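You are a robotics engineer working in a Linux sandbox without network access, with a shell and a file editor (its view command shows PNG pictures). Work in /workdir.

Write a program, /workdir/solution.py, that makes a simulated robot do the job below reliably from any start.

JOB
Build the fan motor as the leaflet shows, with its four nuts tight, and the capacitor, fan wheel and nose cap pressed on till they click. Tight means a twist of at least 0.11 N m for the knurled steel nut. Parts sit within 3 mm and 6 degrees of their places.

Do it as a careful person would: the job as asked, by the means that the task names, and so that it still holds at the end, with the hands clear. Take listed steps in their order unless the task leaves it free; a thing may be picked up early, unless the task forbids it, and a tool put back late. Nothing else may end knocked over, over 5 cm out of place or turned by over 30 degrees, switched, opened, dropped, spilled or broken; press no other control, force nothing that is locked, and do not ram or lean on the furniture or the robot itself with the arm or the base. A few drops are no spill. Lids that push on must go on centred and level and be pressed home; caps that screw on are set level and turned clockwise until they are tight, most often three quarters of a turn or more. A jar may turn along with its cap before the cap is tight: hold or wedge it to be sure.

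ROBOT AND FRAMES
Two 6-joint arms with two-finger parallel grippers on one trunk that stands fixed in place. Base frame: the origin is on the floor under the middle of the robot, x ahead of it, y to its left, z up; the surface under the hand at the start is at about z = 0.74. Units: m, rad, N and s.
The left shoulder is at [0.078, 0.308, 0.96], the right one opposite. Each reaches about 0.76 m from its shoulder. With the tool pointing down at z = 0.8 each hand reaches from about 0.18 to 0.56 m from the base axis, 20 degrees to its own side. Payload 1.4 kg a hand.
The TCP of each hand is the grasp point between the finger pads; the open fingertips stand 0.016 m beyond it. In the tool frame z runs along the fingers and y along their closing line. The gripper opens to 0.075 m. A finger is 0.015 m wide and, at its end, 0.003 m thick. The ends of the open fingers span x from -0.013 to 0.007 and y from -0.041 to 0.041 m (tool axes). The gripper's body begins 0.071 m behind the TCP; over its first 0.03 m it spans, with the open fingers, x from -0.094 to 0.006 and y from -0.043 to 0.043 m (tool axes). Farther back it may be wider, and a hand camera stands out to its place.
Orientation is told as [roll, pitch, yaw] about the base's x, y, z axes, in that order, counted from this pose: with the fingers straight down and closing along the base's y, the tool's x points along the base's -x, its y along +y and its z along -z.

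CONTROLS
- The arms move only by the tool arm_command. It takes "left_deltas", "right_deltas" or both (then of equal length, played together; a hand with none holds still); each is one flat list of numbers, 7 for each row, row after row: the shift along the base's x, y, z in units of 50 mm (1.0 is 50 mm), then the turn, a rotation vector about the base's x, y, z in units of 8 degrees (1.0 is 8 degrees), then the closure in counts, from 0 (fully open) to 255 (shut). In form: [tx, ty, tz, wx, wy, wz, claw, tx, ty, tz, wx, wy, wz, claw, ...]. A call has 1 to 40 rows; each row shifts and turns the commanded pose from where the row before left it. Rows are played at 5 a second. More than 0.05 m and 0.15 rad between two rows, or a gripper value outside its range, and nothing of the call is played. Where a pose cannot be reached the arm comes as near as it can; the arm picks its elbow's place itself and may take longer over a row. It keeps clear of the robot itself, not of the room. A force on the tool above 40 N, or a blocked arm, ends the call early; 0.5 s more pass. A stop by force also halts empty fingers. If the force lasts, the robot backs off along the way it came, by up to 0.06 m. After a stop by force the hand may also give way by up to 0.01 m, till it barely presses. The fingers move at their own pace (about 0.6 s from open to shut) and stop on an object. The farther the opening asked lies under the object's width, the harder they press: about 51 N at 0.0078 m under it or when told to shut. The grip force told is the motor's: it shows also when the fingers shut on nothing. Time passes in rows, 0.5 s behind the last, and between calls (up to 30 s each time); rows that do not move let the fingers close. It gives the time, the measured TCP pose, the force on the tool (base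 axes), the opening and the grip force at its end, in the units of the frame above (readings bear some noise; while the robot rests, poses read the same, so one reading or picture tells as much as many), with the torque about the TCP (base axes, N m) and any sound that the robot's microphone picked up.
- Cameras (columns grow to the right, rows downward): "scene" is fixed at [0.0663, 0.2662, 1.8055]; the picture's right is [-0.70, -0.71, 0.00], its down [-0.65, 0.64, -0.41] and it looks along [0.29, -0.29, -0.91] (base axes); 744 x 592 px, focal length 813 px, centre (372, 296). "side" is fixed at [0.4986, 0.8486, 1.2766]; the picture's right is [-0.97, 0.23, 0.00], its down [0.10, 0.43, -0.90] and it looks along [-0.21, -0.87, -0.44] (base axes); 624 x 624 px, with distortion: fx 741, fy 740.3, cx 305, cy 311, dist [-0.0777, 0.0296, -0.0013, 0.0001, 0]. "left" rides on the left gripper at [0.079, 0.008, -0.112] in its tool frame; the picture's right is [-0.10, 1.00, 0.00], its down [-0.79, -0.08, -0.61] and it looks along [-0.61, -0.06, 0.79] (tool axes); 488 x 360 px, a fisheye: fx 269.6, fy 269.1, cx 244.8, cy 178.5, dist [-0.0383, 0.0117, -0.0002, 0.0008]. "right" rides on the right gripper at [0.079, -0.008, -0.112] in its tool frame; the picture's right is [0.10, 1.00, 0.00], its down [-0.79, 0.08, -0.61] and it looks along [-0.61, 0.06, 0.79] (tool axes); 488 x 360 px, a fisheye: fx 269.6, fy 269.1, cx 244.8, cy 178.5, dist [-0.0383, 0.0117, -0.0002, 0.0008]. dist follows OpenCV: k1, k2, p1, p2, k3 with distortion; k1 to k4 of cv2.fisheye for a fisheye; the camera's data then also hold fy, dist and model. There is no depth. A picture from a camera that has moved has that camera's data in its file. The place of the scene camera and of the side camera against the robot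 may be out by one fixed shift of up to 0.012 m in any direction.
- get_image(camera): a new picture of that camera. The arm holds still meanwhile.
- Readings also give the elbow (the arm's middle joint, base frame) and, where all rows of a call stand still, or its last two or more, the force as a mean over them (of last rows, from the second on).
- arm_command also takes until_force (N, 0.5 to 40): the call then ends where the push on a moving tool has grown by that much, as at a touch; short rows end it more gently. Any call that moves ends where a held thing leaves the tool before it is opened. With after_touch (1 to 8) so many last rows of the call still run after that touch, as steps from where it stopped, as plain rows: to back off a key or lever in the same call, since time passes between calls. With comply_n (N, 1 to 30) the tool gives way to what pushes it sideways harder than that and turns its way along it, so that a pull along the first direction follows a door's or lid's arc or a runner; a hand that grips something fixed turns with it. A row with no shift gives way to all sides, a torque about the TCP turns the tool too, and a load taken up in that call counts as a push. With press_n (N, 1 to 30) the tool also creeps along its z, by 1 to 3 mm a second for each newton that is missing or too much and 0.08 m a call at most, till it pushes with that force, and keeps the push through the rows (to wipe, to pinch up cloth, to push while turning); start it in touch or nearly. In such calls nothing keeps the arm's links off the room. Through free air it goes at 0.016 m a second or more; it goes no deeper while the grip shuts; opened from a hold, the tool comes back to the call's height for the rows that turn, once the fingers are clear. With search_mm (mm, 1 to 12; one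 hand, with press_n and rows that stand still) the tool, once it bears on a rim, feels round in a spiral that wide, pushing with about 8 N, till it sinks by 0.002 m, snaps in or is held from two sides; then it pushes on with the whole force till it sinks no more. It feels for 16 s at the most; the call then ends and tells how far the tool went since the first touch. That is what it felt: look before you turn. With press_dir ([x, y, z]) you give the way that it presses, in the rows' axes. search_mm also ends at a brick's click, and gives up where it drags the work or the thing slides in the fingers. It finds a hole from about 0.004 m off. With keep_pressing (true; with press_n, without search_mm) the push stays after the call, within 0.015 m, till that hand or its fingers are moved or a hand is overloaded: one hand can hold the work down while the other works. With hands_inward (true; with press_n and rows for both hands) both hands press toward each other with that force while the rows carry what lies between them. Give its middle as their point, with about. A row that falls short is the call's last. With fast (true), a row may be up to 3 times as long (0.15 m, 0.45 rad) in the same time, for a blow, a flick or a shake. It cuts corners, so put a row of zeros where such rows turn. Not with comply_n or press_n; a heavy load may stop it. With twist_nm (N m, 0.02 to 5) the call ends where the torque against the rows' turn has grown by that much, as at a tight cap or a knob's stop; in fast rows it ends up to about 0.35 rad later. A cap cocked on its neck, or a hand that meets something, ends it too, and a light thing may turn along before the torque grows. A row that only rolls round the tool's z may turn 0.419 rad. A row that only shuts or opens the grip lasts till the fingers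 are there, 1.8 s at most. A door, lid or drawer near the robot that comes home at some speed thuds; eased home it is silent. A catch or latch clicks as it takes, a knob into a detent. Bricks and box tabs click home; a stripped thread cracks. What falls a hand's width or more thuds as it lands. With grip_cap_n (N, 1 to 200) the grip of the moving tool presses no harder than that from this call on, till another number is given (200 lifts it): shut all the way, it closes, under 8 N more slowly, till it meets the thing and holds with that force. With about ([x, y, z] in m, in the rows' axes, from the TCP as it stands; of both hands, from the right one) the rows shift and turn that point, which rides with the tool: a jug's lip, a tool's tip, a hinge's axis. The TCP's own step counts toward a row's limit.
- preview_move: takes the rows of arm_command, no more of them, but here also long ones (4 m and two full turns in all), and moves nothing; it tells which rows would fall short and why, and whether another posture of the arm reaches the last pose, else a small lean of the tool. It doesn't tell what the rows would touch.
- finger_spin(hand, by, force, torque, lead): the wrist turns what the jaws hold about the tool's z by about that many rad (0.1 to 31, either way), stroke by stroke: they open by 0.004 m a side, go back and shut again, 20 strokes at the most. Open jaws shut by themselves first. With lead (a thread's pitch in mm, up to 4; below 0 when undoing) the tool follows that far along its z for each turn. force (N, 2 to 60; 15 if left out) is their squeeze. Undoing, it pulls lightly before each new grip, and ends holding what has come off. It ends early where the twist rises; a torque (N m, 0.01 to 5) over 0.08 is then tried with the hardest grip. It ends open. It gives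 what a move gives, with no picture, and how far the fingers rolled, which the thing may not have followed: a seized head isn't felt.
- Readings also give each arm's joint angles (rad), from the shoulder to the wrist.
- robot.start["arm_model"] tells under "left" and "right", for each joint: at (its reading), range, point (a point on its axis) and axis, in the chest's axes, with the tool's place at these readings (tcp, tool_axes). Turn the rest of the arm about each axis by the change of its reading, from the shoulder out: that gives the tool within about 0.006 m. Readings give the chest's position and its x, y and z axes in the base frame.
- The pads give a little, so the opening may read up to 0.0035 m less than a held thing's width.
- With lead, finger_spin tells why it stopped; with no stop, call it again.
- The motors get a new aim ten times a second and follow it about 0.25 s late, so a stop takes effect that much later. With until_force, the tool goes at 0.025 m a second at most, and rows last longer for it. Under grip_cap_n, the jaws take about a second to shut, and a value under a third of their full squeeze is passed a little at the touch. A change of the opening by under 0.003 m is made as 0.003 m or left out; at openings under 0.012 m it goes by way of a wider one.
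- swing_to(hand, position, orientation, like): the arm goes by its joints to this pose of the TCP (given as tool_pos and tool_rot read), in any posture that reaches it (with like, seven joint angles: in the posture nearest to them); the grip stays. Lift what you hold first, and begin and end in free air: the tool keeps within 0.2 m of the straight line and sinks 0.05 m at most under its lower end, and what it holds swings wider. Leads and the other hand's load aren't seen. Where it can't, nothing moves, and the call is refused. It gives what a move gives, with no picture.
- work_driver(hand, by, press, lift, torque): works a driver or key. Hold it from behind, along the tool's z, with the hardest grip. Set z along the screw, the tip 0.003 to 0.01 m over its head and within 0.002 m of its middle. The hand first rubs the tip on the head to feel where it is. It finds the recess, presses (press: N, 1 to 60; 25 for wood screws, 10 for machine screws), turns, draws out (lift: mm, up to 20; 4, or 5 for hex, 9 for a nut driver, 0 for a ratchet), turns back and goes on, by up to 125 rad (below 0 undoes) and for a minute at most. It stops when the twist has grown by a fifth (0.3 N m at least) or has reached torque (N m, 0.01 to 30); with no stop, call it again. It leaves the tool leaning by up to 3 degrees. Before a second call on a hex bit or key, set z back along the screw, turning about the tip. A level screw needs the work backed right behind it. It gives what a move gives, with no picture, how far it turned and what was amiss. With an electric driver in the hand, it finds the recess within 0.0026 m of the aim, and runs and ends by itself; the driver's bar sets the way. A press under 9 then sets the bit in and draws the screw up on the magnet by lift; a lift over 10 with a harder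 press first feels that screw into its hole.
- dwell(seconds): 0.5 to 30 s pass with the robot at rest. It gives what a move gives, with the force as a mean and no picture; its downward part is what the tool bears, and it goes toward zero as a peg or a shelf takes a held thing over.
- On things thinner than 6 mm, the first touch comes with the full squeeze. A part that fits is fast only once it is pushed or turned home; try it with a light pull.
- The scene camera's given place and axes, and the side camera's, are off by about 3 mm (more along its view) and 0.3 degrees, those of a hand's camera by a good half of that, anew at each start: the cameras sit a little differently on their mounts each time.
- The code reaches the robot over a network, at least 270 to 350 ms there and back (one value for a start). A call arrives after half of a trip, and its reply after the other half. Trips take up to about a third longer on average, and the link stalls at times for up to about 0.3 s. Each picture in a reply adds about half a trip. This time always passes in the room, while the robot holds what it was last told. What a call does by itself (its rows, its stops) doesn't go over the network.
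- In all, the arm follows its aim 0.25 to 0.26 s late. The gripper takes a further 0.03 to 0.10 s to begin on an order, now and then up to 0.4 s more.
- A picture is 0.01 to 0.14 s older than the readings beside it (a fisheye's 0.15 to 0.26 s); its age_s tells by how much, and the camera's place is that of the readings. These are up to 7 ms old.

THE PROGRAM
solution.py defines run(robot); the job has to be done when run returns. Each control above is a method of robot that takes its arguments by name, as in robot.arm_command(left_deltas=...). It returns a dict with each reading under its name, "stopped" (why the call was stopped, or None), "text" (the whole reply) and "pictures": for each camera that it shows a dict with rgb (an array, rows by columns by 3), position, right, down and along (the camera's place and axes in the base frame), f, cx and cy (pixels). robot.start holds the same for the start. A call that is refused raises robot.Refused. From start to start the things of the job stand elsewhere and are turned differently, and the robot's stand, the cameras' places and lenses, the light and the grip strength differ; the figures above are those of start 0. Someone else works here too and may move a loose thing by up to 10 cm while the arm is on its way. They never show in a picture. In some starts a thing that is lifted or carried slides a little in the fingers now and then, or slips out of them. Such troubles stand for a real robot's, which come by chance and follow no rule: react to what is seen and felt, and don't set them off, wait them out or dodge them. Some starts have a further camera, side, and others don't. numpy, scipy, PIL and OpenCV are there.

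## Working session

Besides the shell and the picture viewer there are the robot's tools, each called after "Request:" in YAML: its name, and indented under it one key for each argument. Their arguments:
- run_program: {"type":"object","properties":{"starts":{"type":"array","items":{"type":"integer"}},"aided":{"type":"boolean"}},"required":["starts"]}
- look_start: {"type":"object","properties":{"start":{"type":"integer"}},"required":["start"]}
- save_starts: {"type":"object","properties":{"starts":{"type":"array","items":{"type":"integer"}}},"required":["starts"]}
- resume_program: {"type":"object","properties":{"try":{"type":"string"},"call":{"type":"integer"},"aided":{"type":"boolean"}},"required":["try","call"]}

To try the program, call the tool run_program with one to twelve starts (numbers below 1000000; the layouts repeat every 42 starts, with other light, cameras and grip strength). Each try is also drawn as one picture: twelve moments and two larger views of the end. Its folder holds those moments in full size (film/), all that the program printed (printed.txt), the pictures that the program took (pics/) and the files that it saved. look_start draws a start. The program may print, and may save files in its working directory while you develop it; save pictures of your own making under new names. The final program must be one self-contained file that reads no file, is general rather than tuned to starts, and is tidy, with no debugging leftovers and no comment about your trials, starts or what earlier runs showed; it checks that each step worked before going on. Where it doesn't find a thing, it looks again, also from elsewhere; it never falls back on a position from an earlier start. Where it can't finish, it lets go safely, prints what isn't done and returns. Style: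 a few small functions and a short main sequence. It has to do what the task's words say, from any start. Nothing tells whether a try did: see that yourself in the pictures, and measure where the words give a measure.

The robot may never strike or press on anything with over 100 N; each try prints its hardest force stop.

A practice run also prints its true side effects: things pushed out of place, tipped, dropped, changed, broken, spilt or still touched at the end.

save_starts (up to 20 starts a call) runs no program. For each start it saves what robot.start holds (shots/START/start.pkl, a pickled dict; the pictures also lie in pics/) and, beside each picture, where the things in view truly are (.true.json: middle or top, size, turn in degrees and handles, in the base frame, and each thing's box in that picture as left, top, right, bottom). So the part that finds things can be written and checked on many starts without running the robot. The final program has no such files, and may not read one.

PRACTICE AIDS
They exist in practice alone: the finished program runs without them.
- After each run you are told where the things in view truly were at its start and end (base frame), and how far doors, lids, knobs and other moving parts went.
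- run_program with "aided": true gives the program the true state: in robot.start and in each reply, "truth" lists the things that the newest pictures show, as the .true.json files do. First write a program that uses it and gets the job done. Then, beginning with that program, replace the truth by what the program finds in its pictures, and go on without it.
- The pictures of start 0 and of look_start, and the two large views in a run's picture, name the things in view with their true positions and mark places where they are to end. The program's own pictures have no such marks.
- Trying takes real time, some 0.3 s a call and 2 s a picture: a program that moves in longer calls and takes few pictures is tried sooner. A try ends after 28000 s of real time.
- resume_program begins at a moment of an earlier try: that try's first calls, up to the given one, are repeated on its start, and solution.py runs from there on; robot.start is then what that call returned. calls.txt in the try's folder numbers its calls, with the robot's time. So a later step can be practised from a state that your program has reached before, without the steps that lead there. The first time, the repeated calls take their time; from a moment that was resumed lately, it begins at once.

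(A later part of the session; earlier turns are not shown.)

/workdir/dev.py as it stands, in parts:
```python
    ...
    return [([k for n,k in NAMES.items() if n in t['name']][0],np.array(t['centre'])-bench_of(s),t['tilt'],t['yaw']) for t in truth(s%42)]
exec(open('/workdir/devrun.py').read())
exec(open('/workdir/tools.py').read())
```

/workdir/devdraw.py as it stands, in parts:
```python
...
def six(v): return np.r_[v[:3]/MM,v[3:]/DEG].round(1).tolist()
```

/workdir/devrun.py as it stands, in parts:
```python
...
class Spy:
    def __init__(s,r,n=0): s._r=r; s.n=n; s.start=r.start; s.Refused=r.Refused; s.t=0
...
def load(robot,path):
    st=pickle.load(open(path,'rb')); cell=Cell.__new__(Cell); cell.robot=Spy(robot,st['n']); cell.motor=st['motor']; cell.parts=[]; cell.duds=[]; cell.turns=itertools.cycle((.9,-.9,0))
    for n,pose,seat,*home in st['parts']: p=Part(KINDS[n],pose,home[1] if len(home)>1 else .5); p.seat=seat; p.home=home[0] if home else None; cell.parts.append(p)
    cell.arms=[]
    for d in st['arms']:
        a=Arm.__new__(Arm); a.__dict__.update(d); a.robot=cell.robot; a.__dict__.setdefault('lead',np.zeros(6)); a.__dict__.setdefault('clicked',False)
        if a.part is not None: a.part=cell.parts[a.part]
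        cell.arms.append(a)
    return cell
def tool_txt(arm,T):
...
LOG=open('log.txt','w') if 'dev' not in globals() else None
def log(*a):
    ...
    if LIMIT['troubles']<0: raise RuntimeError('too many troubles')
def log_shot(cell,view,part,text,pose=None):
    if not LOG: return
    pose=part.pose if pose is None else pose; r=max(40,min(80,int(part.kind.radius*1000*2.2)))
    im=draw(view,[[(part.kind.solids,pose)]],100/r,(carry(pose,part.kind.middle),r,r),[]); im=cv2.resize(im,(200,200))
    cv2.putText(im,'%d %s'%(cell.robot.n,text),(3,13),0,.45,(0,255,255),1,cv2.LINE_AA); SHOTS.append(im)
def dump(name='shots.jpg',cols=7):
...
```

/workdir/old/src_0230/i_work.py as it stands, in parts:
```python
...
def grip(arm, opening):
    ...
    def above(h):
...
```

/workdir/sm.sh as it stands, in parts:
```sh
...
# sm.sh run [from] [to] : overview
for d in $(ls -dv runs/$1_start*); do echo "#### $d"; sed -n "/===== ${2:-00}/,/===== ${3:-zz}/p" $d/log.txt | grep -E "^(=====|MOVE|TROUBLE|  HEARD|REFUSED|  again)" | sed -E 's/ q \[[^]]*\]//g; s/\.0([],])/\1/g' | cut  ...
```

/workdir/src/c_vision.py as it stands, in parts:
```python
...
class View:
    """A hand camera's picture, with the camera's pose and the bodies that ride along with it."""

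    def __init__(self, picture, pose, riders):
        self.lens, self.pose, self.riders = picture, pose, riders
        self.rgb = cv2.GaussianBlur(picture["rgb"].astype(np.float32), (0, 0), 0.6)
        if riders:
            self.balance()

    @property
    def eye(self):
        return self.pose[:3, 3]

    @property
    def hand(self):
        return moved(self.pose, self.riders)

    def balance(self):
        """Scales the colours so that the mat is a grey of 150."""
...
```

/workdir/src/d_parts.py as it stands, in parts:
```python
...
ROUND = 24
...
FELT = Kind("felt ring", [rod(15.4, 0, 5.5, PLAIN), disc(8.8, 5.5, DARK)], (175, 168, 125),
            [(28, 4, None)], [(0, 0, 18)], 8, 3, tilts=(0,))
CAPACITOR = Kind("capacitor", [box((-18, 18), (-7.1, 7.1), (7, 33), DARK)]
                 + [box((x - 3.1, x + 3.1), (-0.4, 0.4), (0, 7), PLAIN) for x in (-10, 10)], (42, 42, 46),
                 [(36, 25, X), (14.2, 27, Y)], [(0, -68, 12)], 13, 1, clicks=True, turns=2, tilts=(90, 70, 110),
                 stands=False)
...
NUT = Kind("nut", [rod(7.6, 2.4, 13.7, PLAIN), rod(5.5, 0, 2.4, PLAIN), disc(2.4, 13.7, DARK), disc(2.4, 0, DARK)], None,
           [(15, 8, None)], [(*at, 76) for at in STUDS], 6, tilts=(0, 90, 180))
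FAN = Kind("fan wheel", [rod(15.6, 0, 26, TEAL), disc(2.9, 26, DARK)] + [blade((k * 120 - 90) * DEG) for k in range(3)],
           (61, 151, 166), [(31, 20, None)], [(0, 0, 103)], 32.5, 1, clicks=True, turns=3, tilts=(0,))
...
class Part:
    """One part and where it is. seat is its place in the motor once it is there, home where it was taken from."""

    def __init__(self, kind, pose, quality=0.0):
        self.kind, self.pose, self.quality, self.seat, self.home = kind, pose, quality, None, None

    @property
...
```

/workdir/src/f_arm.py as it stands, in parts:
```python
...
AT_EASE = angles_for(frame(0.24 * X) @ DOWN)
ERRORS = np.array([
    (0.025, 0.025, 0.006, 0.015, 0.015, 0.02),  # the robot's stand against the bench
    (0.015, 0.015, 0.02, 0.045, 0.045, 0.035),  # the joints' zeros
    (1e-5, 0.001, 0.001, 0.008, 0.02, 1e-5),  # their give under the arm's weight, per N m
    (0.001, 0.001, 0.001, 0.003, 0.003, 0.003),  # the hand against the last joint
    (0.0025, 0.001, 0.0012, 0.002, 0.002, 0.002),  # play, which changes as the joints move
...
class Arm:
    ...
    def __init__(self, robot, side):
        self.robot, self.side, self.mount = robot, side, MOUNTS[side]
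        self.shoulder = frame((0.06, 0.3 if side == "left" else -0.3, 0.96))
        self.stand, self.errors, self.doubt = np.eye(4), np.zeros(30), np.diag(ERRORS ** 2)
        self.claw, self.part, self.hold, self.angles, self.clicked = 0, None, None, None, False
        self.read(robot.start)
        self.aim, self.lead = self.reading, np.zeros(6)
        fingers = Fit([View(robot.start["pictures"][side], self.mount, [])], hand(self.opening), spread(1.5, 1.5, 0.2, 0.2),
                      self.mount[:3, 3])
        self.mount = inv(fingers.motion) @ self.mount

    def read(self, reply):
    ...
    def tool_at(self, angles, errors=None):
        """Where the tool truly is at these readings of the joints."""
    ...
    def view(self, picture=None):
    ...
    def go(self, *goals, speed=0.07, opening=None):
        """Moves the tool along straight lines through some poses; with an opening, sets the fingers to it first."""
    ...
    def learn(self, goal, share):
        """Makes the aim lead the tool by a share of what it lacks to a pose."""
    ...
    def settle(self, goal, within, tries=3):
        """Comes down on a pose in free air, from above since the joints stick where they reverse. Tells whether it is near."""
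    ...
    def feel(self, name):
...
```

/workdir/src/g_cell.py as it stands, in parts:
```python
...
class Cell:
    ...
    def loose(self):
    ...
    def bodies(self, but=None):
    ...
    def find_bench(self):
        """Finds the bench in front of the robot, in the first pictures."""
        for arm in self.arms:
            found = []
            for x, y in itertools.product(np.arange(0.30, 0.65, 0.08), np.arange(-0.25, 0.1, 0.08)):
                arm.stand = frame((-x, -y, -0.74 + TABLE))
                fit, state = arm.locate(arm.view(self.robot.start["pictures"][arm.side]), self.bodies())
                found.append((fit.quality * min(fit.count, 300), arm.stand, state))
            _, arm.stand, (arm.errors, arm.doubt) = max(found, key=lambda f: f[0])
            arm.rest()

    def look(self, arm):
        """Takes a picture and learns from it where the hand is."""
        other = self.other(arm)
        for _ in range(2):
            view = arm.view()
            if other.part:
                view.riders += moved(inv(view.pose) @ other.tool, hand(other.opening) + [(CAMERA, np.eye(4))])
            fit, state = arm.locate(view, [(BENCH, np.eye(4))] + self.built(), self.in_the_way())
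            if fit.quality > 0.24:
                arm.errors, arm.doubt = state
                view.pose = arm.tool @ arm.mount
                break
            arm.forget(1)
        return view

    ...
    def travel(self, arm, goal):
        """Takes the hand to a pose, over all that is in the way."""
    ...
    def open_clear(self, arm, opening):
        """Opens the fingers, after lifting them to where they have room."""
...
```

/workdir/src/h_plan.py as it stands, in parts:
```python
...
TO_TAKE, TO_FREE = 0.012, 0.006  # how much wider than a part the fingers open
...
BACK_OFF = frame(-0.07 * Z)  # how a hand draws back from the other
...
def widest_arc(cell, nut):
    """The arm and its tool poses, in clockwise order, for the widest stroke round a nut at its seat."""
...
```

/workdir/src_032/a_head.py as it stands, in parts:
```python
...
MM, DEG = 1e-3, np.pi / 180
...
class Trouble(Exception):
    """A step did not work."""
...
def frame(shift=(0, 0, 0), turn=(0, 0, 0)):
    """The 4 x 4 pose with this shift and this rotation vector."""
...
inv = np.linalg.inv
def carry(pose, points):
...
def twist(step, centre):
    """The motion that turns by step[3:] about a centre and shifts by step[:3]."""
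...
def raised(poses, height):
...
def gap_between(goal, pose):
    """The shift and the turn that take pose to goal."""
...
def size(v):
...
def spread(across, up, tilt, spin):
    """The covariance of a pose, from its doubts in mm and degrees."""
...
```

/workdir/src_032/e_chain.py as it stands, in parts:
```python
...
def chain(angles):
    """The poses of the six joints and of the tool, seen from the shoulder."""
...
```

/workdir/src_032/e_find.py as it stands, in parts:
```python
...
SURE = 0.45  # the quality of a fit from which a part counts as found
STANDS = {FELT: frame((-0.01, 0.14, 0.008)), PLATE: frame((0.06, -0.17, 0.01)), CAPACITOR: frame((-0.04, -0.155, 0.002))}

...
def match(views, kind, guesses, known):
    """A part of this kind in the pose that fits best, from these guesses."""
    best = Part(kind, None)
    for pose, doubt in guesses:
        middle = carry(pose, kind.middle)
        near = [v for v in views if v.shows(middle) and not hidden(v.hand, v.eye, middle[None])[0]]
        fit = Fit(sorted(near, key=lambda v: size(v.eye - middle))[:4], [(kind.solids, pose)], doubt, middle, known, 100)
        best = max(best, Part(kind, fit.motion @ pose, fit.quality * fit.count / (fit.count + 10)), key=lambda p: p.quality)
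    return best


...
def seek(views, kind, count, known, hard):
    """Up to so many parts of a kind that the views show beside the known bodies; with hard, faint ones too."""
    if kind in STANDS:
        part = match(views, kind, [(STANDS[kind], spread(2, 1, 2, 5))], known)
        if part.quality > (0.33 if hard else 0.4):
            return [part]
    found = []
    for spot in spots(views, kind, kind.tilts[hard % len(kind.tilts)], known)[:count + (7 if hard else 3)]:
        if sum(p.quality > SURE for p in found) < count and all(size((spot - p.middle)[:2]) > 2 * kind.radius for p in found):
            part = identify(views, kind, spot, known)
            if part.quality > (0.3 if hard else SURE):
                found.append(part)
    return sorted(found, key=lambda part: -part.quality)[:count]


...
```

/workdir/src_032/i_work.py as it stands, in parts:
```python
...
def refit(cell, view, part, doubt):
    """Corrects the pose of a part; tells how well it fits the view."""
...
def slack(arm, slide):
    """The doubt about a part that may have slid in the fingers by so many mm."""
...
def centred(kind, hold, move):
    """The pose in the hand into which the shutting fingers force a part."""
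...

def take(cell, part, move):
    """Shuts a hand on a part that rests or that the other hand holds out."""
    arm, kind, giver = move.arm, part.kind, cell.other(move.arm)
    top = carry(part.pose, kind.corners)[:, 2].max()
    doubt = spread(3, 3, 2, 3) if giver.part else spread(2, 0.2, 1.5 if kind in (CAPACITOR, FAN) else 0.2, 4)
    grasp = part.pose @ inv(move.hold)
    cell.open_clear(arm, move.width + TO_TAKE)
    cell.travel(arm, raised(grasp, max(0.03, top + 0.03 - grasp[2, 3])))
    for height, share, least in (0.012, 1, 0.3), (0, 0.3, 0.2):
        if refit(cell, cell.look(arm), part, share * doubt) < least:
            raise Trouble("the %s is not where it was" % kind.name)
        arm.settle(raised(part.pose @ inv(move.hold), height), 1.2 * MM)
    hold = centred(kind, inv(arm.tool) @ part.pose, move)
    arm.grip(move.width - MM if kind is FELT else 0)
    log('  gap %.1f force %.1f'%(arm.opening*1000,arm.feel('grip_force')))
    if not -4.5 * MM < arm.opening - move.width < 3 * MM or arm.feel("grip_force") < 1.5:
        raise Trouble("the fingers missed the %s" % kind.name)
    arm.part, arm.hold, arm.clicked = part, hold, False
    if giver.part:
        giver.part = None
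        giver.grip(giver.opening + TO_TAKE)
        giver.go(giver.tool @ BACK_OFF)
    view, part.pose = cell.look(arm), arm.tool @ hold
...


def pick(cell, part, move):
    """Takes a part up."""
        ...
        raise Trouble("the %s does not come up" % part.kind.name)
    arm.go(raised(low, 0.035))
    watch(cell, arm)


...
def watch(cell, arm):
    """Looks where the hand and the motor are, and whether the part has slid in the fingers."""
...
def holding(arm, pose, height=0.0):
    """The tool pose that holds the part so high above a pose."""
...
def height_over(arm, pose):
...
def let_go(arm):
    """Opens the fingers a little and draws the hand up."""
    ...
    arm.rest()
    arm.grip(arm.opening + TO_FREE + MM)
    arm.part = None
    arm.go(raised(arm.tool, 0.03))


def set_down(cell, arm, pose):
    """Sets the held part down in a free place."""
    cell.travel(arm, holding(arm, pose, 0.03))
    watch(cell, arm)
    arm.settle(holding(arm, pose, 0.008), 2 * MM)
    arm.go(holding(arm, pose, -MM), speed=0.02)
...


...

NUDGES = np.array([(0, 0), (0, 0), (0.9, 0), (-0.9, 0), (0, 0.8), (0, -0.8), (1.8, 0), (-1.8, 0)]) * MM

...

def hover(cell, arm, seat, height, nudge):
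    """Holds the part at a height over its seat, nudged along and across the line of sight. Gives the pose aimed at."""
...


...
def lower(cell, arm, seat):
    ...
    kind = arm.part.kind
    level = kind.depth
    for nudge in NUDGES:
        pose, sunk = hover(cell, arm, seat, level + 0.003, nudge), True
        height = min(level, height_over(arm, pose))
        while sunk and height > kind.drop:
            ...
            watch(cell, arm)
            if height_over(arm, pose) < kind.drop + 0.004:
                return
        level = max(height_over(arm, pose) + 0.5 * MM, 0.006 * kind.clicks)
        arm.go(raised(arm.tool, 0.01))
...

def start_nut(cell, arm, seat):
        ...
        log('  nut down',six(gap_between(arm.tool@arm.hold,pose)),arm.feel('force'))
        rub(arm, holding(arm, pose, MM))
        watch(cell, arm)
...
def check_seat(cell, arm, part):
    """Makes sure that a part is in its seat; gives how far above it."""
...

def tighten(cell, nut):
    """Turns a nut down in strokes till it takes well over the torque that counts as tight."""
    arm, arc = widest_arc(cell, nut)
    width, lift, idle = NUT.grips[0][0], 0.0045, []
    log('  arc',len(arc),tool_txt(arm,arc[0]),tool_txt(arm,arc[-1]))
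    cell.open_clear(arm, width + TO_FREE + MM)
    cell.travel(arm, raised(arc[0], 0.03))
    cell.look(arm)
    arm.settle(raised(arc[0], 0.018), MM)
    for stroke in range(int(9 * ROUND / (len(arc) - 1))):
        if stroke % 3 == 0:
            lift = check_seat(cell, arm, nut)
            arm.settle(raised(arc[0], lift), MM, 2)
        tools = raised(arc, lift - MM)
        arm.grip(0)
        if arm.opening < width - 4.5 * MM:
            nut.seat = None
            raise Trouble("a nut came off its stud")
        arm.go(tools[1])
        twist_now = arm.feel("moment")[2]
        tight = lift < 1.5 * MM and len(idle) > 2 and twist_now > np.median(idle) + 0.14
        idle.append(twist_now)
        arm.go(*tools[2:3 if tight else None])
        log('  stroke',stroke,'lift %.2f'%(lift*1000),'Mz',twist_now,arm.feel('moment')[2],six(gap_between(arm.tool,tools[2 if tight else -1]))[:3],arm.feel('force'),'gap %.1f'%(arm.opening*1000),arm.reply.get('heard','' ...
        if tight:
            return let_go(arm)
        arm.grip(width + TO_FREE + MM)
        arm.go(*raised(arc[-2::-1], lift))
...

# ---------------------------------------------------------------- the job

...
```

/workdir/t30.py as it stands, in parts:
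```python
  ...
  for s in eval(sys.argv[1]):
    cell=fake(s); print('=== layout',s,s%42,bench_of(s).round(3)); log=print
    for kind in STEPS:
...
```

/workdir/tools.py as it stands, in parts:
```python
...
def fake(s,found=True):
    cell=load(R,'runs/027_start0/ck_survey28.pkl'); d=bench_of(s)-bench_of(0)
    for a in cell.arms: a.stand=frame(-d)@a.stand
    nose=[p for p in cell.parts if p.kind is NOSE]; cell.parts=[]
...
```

```bash
cd /workdir && cat > ed.py <<'E'
def sub(f,a,b,n=1):
    f=f if '.' in f else __import__('glob').glob('/workdir/src/%s*.py'%f)[0]
    s=open(f).read(); assert s.count(a)>=1,(f,a); assert n==0 or s.count(a)==n,(f,a,s.count(a)); open(f,'w').write(s.replace(a,b))
def between(f,a,b,new):
    f=f if '.' in f else __import__('glob').glob('/workdir/src/%s*.py'%f)[0]
    s=open(f).read(); i=s.index(a); j=s.index(b,i) if b else len(s); open(f,'w').write(s[:i]+new+s[j:])
E
python3 - <<'E'
from ed import *
between('f_arm','''    @property
    def base(self):''','''    @property
    def tool(self):''','''    def adopt(self, errors, doubt):
        """Takes on new errors. The robot's frame follows, by way of the posture in which the readings are true."""
        self.errors, self.doubt = errors, doubt
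        self.base = frame((self.tool_at(AT_EASE) - self.shoulder @ chain(AT_EASE)[6])[:3, 3])

''')
sub('f_arm','self.stand, self.errors, self.doubt = np.eye(4), np.zeros(30), np.diag(ERRORS ** 2)','self.stand, self.base, self.errors, self.doubt = np.eye(4), np.eye(4), np.zeros(30), np.diag(ERRORS ** 2)')
sub('g_cell','''            _, arm.stand, (arm.errors, arm.doubt) = max(found, key=lambda f: f[0])
''','''            _, arm.stand, state = max(found, key=lambda f: f[0])
            arm.adopt(*state)
''')
sub('g_cell','arm.errors, arm.doubt = state','arm.adopt(*state)')
sub('devrun.py',"        cell.arms.append(a)","        a.adopt(a.errors,a.doubt); cell.arms.append(a)")
sub('tools.py',"for a in cell.arms: a.stand=frame(-d)@a.stand","for a in cell.arms: a.stand=frame(-d)@a.stand; a.adopt(a.errors,a.doubt)")

# evidence in the detector
sub('d_parts','''    def __init__(self, kind, pose, quality=0.0):
        self.kind, self.pose, self.quality, self.seat, self.home = kind, pose, quality, None, None
''','''    def __init__(self, kind, pose, quality=0.0, evidence=-np.inf):
        self.kind, self.pose, self.quality, self.evidence = kind, pose, quality, evidence
        self.seat, self.home, self.twists = None, None, []
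''')
sub('e_find','''        best = max(best, Part(kind, fit.motion @ pose, fit.quality * fit.count / (fit.count + 10)), key=lambda p: p.quality)
    return best
''','''        part = Part(kind, fit.motion @ pose, fit.quality * fit.count / (fit.count + 10), fit.evidence)
        best = max(best, part, key=lambda p: p.quality)
    return best


def right_way_round(views, part, doubt, known, margin):
    """The part as it is; or end for end, if that has more evidence by a margin."""
    kind = part.kind
    twin = part.pose @ twist(np.r_[0, 0, 0, np.pi, 0, 0], kind.middle)
    twin = raised(twin, carry(part.pose, kind.corners)[:, 2].min() - carry(twin, kind.corners)[:, 2].min())
    own, other = (match(views, kind, [(pose, doubt)], known) for pose in (part.pose, twin))
    log('  ends',kind.name,'%.2f %.1f | %.2f %.1f'%(own.quality,own.evidence,other.quality,other.evidence))
    return other if other.evidence > own.evidence + margin and other.quality > 0.3 else part
''')
sub('e_find','''                found.append(part)
    return sorted''','''                found.append(right_way_round(views, part, spread(1, 0.3, 1, 1), known, 0) if kind in TWO_ENDED else part)
    return sorted''')
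sub('e_find','''STANDS = ''','''TWO_ENDED = CAPACITOR, NUT  # parts whose ends look much alike
STANDS = ''')

between('i_work','def take(cell','def pick(cell','''def come_to(arm, goal, within):
    if not arm.settle(goal, within):
        raise Trouble("the arm does not get there")


def confirm(cell, view, part, doubt, least):
    """Makes sure that a part is where and how it was seen."""
    if refit(cell, view, part, doubt) < least:
        cell.duds += [part.body] * (part.quality < SURE)
        raise Trouble("the %s is not where it was" % part.kind.name)
    if part.kind in TWO_ENDED and part in cell.loose():
        seen = right_way_round([view], part, doubt, cell.bodies(but=part), 3)
        if seen is not part:
            part.pose, part.home = seen.pose, None
            raise Trouble("the %s lies the other way round" % part.kind.name)


def take(cell, part, move):
    """Shuts a hand on a part that rests or that the other hand holds out."""
    arm, kind, giver = move.arm, part.kind, cell.other(move.arm)
    top = carry(part.pose, kind.corners)[:, 2].max()
    doubt = spread(3, 3, 2, 3) if giver.part else spread(2, 0.2, 1.5 if kind in (CAPACITOR, FAN) else 0.2, 4)
    grasp = part.pose @ inv(move.hold)
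    cell.open_clear(arm, move.width + TO_TAKE)
    cell.travel(arm, arm.above(grasp, max(0.03, top + 0.03 - grasp[2, 3])))
    for height, share, least in (0.012, 1, 0.3), (0, 0.3, 0.2):
        confirm(cell, cell.look(arm), part, share * doubt, least)
        come_to(arm, raised(part.pose @ inv(move.hold), height), 1.2 * MM)
    hold = centred(kind, inv(arm.tool) @ part.pose, move)
    arm.go(opening=move.width - MM if kind is FELT else 0)
    log('  gap %.1f force %.1f'%(arm.opening*1000,arm.feel('grip_force')))
    if not -4.5 * MM < arm.opening - move.width < 3 * MM or arm.feel("grip_force") < 1.5:
        raise Trouble("the fingers missed the %s" % kind.name)
    arm.part, arm.hold, arm.clicked = part, hold, False
    if giver.part:
        giver.part = None
        giver.go(giver.tool @ BACK_OFF, opening=giver.opening + TO_TAKE)
    view, part.pose = cell.look(arm), arm.tool @ hold
    refit(cell, view, part, slack(arm, 0.6))
    arm.hold = inv(arm.tool) @ part.pose
    log('  hold off plan',six(gap_between(arm.hold,move.hold)))


''')
sub('i_work','''    arm.go(raised(low, 0.035))''','''    arm.go(arm.above(low, 0.035))''')
sub('i_work','''    arm.grip(arm.opening + TO_FREE + MM)
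    arm.part = None
    arm.go(raised(arm.tool, 0.03))''','''    arm.go(opening=arm.opening + TO_FREE + MM)
    arm.part = None
    arm.go(arm.above(arm.tool, 0.03))''')
sub('i_work','''    cell.travel(arm, holding(arm, pose, 0.03))
    watch(cell, arm)
    arm.settle(holding(arm, pose, 0.008), 2 * MM)''','''    cell.travel(arm, arm.above(holding(arm, pose), 0.03))
    watch(cell, arm)
    arm.settle(holding(arm, pose, 0.008), 2 * MM)''')
between('i_work','NUDGES =','def hover(','''NUDGES = np.array([(0, 0), (-1, 0), (1, 0), (0, 0), (0, 0.8), (0, -0.8), (-2, 0), (2, 0)]) * MM


def rub(arm, centre, *radii):
    """Circles round a tool pose, so that the part finds its hole."""
    circle = np.arange(9) * np.pi / 4
    arm.go(centre, *[frame((r * np.cos(a), r * np.sin(a), 0)) @ centre for r in radii for a in circle], centre)


def sink(arm, pose, height):
    """Lowers the held part to a height above a pose; tells whether it got there."""
    goal = holding(arm, pose, height)
    arm.go(goal, speed=0.015)
    log('  sink to %.1f'%(height*1000),six(gap_between(arm.tool@arm.hold,pose)),arm.feel('force'))
    for radii in (0.002, 0.003), (0.004, 0.005):
        if height_over(arm, pose) > height + 0.003:
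            rub(arm, holding(arm, pose, height_over(arm, pose) - 0.002), *radii)
            arm.go(goal, speed=0.015)
            log('  rubbed     ',six(gap_between(arm.tool@arm.hold,pose)),arm.feel('force'))
    lack = height_over(arm, pose) - height
    arm.learn(raised(goal, lack), 0.3)
    return lack < 0.003


''')
sub('i_work','''            if height_over(arm, pose) < kind.drop + 0.004:
                return
''','''            if height_over(arm, pose) < kind.drop + 0.004 and size((arm.part.pose - pose)[:2, 3]) < 0.004:
                return
            level = kind.depth
''')
sub('i_work','''            level = kind.depth
        level = max(height_over(arm, pose) + 0.5 * MM, 0.006 * kind.clicks)
        arm.go(raised(arm.tool, 0.01))
''','''        astray = size((arm.tool @ arm.hold - pose)[:2, 3]) > 0.004
        level = kind.depth if astray else max(height_over(arm, pose) + 0.5 * MM, 0.006 * kind.clicks)
        arm.go(raised(arm.tool, level + 0.01 - height_over(arm, pose)))
''')
sub('i_work','rub(arm, holding(arm, pose, MM))','rub(arm, holding(arm, pose, MM), 0.003)')
between('i_work','def tighten(','# ---------------------------------------------------------------- the job','''def tighten(cell, nut):
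    """Turns a nut down in strokes till it has twice taken well over the torque that counts as tight."""
    arm, arc = widest_arc(cell, nut)
    width, firm = NUT.grips[0][0], 0
    log('  arc',len(arc),tool_txt(arm,arc[0]),tool_txt(arm,arc[-1]))
    cell.open_clear(arm, width + TO_FREE + MM)
    cell.travel(arm, raised(arc[0], 0.03))
    cell.look(arm)
    come_to(arm, raised(arc[0], 0.018), MM)
    for stroke in range(int(9 * ROUND / (len(arc) - 1))):
        if stroke % 3 == 0:
            lift = check_seat(cell, arm, nut)
            come_to(arm, raised(arc[0], lift), 1.5 * MM)
        arm.go(*raised(arc[1:], lift - MM), opening=0)
        if arm.opening < width - 4.5 * MM:
            nut.seat = None
            raise Trouble("a nut came off its stud")
        nut.twists.append(arm.feel("moment")[2])
        firm += lift < 1.5 * MM and nut.twists[-1] > np.median(nut.twists) + 0.14
        log('  stroke',stroke,'lift %.2f'%(lift*1000),'Mz',nut.twists[-1],six(gap_between(arm.tool,raised(arc[-1],lift-MM)))[:3],arm.feel('force'),'gap %.1f'%(arm.opening*1000),arm.reply.get('heard',''))
        if firm == 2:
            return let_go(arm)
        arm.go(*raised(arc[-2::-1], lift), opening=width + TO_FREE + MM)
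    raise Trouble("a nut does not get tight")


''')
sub('devrun.py',"""def log_shot(cell,view,part,text,pose=None):
    if not LOG: return
    pose=part.pose if pose is None else pose;""","""def log_shot(cell,view,part,text,pose=None):
    if not LOG: return
    pose=part.pose if pose is None else pose
    with open('poses.pkl','ab') as f: pickle.dump((cell.robot.n,text,view.pose,[p for _,p in view.riders],part.kind.name,pose,cell.motor),f)
   """)
E
grep -n "\.grip(" src/*.py; sed -n '/^def lower/,/^def start_nut/p' src/i_work.py; export OMP_NUM_THREADS=1 OPENBLAS_NUM_THREADS=1; sed -i 's/cell=fake(s); print/cell=fake(s,s>41); print/' t30.py;  (timeout 570 python3 t30.py "[7,16,32,18]" rotor,nut > o1.txt 2>&1 &) ; timeout 570 python3 t30.py "[30,36,19,25]" nut > o2.txt 2>&1; sleep 5; cat o1.txt o2.txt | sed -E 's/ q \[[^]]*\]//g; s/\.0([],])/\1/g' | awk '!/MOVE seat [0-7]\.[0-9] /' | cut -c1-200
```

```text
def lower(cell, arm, seat):
    """Lowers the held part into its seat in short steps. Where it catches, lifts it a little and tries again."""
    kind = arm.part.kind
    level = kind.depth
    for nudge in NUDGES:
        pose, sunk = hover(cell, arm, seat, level + 0.003, nudge), True
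        height = min(level, height_over(arm, pose))
        while sunk and height > kind.drop:
            height = max(min(height + 0.001, height_over(arm, pose)) - 0.006, kind.drop)
            sunk = sink(arm, pose, height)
        if kind.clicks and height_over(arm, pose) < 0.008 and press(arm, pose):
            return
        if sunk and not kind.clicks:
            watch(cell, arm)
            if height_over(arm, pose) < kind.drop + 0.004 and size((arm.part.pose - pose)[:2, 3]) < 0.004:
                return
        astray = size((arm.tool @ arm.hold - pose)[:2, 3]) > 0.004
        level = kind.depth if astray else max(height_over(arm, pose) + 0.5 * MM, 0.006 * kind.clicks)
        arm.go(raised(arm.tool, level + 0.01 - height_over(arm, pose)))
    raise Trouble("the %s does not go in" % kind.name)


def start_nut(cell, arm, seat):
=== layout 7 7 [ 0.389 -0.11   0.751]
TROUBLE no hand can take the nut to its place nut at [-222, -198, -5] tilt 180 yaw -156 20.2s
=== layout 16 16 [ 0.389 -0.06   0.751]
11.4s MOVE mat 15.2 nut at [-205, -363, -3] tilt 0 yaw -43 right head -13 lean -10 -> right head 0 lean -10 nut at [50, -160, 8] tilt 0 yaw -30
=== layout 32 32 [ 0.439 -0.11   0.751]
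20.8s MOVE mat 27.6 nut at [-203, -390, -4] tilt 90 yaw 86 right head -3 lean 20 -> right head 90 lean 20 nut at [-150, 80, 8] tilt 90 yaw 180
 7.4s MOVE mat 18.1 nut at [-150, 80, 8] tilt 90 yaw 180 left head -90 lean 35 -> left head 30 lean -34 nut at [-90, 140, 9] tilt 19 yaw -59
 6.7s MOVE mat 17.1 nut at [-93, -423, -4] tilt 90 yaw -3 right head -93 lean -30 -> right head 0 lean 39 nut at [50, -160, 9] tilt 19 yaw 90
=== layout 18 18 [ 0.389 -0.06   0.751]
 2.2s MOVE hand 4.8 rotor at [36, 176, 17] tilt 90 yaw -161 left head -71 lean 20 -> left head 60 lean -67 rotor at [-76, 68, 107] tilt 2 yaw -29
 8.2s MOVE mat 19.0 nut at [-133, -423, -4] tilt 90 yaw 177 right head -93 lean 35 -> right head -30 lean -34 nut at [-150, -160, 9] tilt 19 yaw -120
=== layout 30 30 [ 0.389 -0.06   0.751]
TROUBLE no hand can take the nut to its place nut at [-223, -33, -5] tilt 180 yaw 25 25.8s
TROUBLE no hand can take the nut to its place nut at [-221, -205, -5] tilt 180 yaw -85 21.8s
10.2s MOVE mat 21.0 nut at [-69, -440, -4] tilt 90 yaw -121 right head -31 lean 35 -> right head -59 lean -34 nut at [-150, -120, 9] tilt 19 yaw -149
=== layout 36 36 [ 0.539 -0.11   0.751]
14.8s MOVE mat 39.0 nut at [-221, 68, -5] tilt 180 yaw 161 left head -109 lean 35 -> left head 44 lean -35 nut at [-150, 80, 9] tilt 110 yaw -45
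 3.6s MOVE mat 21.4 nut at [-150, 80, 8] tilt 90 yaw -45 right head 44 lean 40 -> right head -30 lean -29 nut at [-150, -80, 9] tilt 19 yaw -120
 0.6s MOVE seat 8.0 nut at [-148, -81, 8] tilt 0 yaw 0 left head -59 lean 39 -> left head -14 lean 39 
17.8s MOVE mat 38.2 nut at [-193, -437, -5] tilt 180 yaw 26 right head -62 lean -20 -> right head -45 lean 49 nut at [-150, -160, 9] tilt 110 yaw 45
 6.1s MOVE mat 18.0 nut at [-150, -160, 8] tilt 90 yaw 45 right head -45 lean -35 -> right head 0 lean 34 nut at [50, -160, 9] tilt 19 yaw 90
=== layout 19 19 [ 0.539 -0.01   0.751]
 5.9s MOVE mat 12.0 nut at [-134, -395, 8] tilt 0 yaw 50 right head -10 lean 20 -> right head 30 lean 20 nut at [-150, -160, 8] tilt 0 yaw 90
 3.6s MOVE mat 18.2 nut at [-206, -257, -4] tilt 90 yaw -90 right head 0 lean 30 -> right head -45 lean -39 nut at [-150, -160, 9] tilt 19 yaw -135
=== layout 25 25 [ 0.539 -0.06   0.751]
 5.2s MOVE mat 13.4 nut at [-148, -395, 8] tilt 0 yaw -112 right head -37 lean 20 -> right head 44 lean 20 nut at [-90, 140, 8] tilt 0 yaw -30
 5.1s MOVE mat 22.0 nut at [-71, -425, -4] tilt 90 yaw 2 right head -88 lean -25 -> right head 15 lean 44 nut at [50, -160, 9] tilt 20 yaw 105
```

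```bash
cd /workdir && wc -l src/*.py *.py | tail -80
```

```text
   143 src/c_vision.py
   147 src/d_parts.py
    46 src/e_chain.py
   134 src/e_find.py
   169 src/f_arm.py
   193 src/g_cell.py
   181 src/h_plan.py
   342 src/i_work.py
    46 ba.py
    31 ba0.py
     4 build.py
    29 cal0.py
    22 dev.py
    11 devdraw.py
    89 devrun.py
     6 ed.py
   100 edge0.py
    34 exp1.py
    28 exp2.py
    20 geo0.py
   117 lib0.py
    28 models.py
    18 mont.py
  1574 solution.py
    14 t1.py
    15 t10.py
    13 t11.py
    11 t12.py
    18 t13.py
     9 t14.py
    15 t15.py
    15 t16.py
     5 t17.py
    11 t18.py
     6 t19.py
    24 t2.py
    13 t20.py
    12 t21.py
    23 t22.py
     9 t23.py
    14 t24.py
    19 t25.py
     8 t26.py
    17 t27.py
     7 t28.py
     8 t29.py
    16 t3.py
    25 t30.py
     7 t31.py
    10 t32.py
     8 t33.py
     8 t34.py
    14 t35.py
    11 t36.py
    31 t4.py
     4 t40.py
    10 t41.py
     3 t42.py
    16 t43.py
    13 t44.py
     4 t45.py
    26 t5.py
    19 t6.py
    25 t7.py
    43 t8.py
    21 t9.py
    72 tools.py
     8 truth.py
     3 x1.py
    13 x2.py
    14 x3.py
    10 x4.py
    22 x5.py
    13 x6.py
    23 x7.py
    12 x_survey.py
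     4 xa.py
    20 xb.py
    14 xc.py
  4498 total
```

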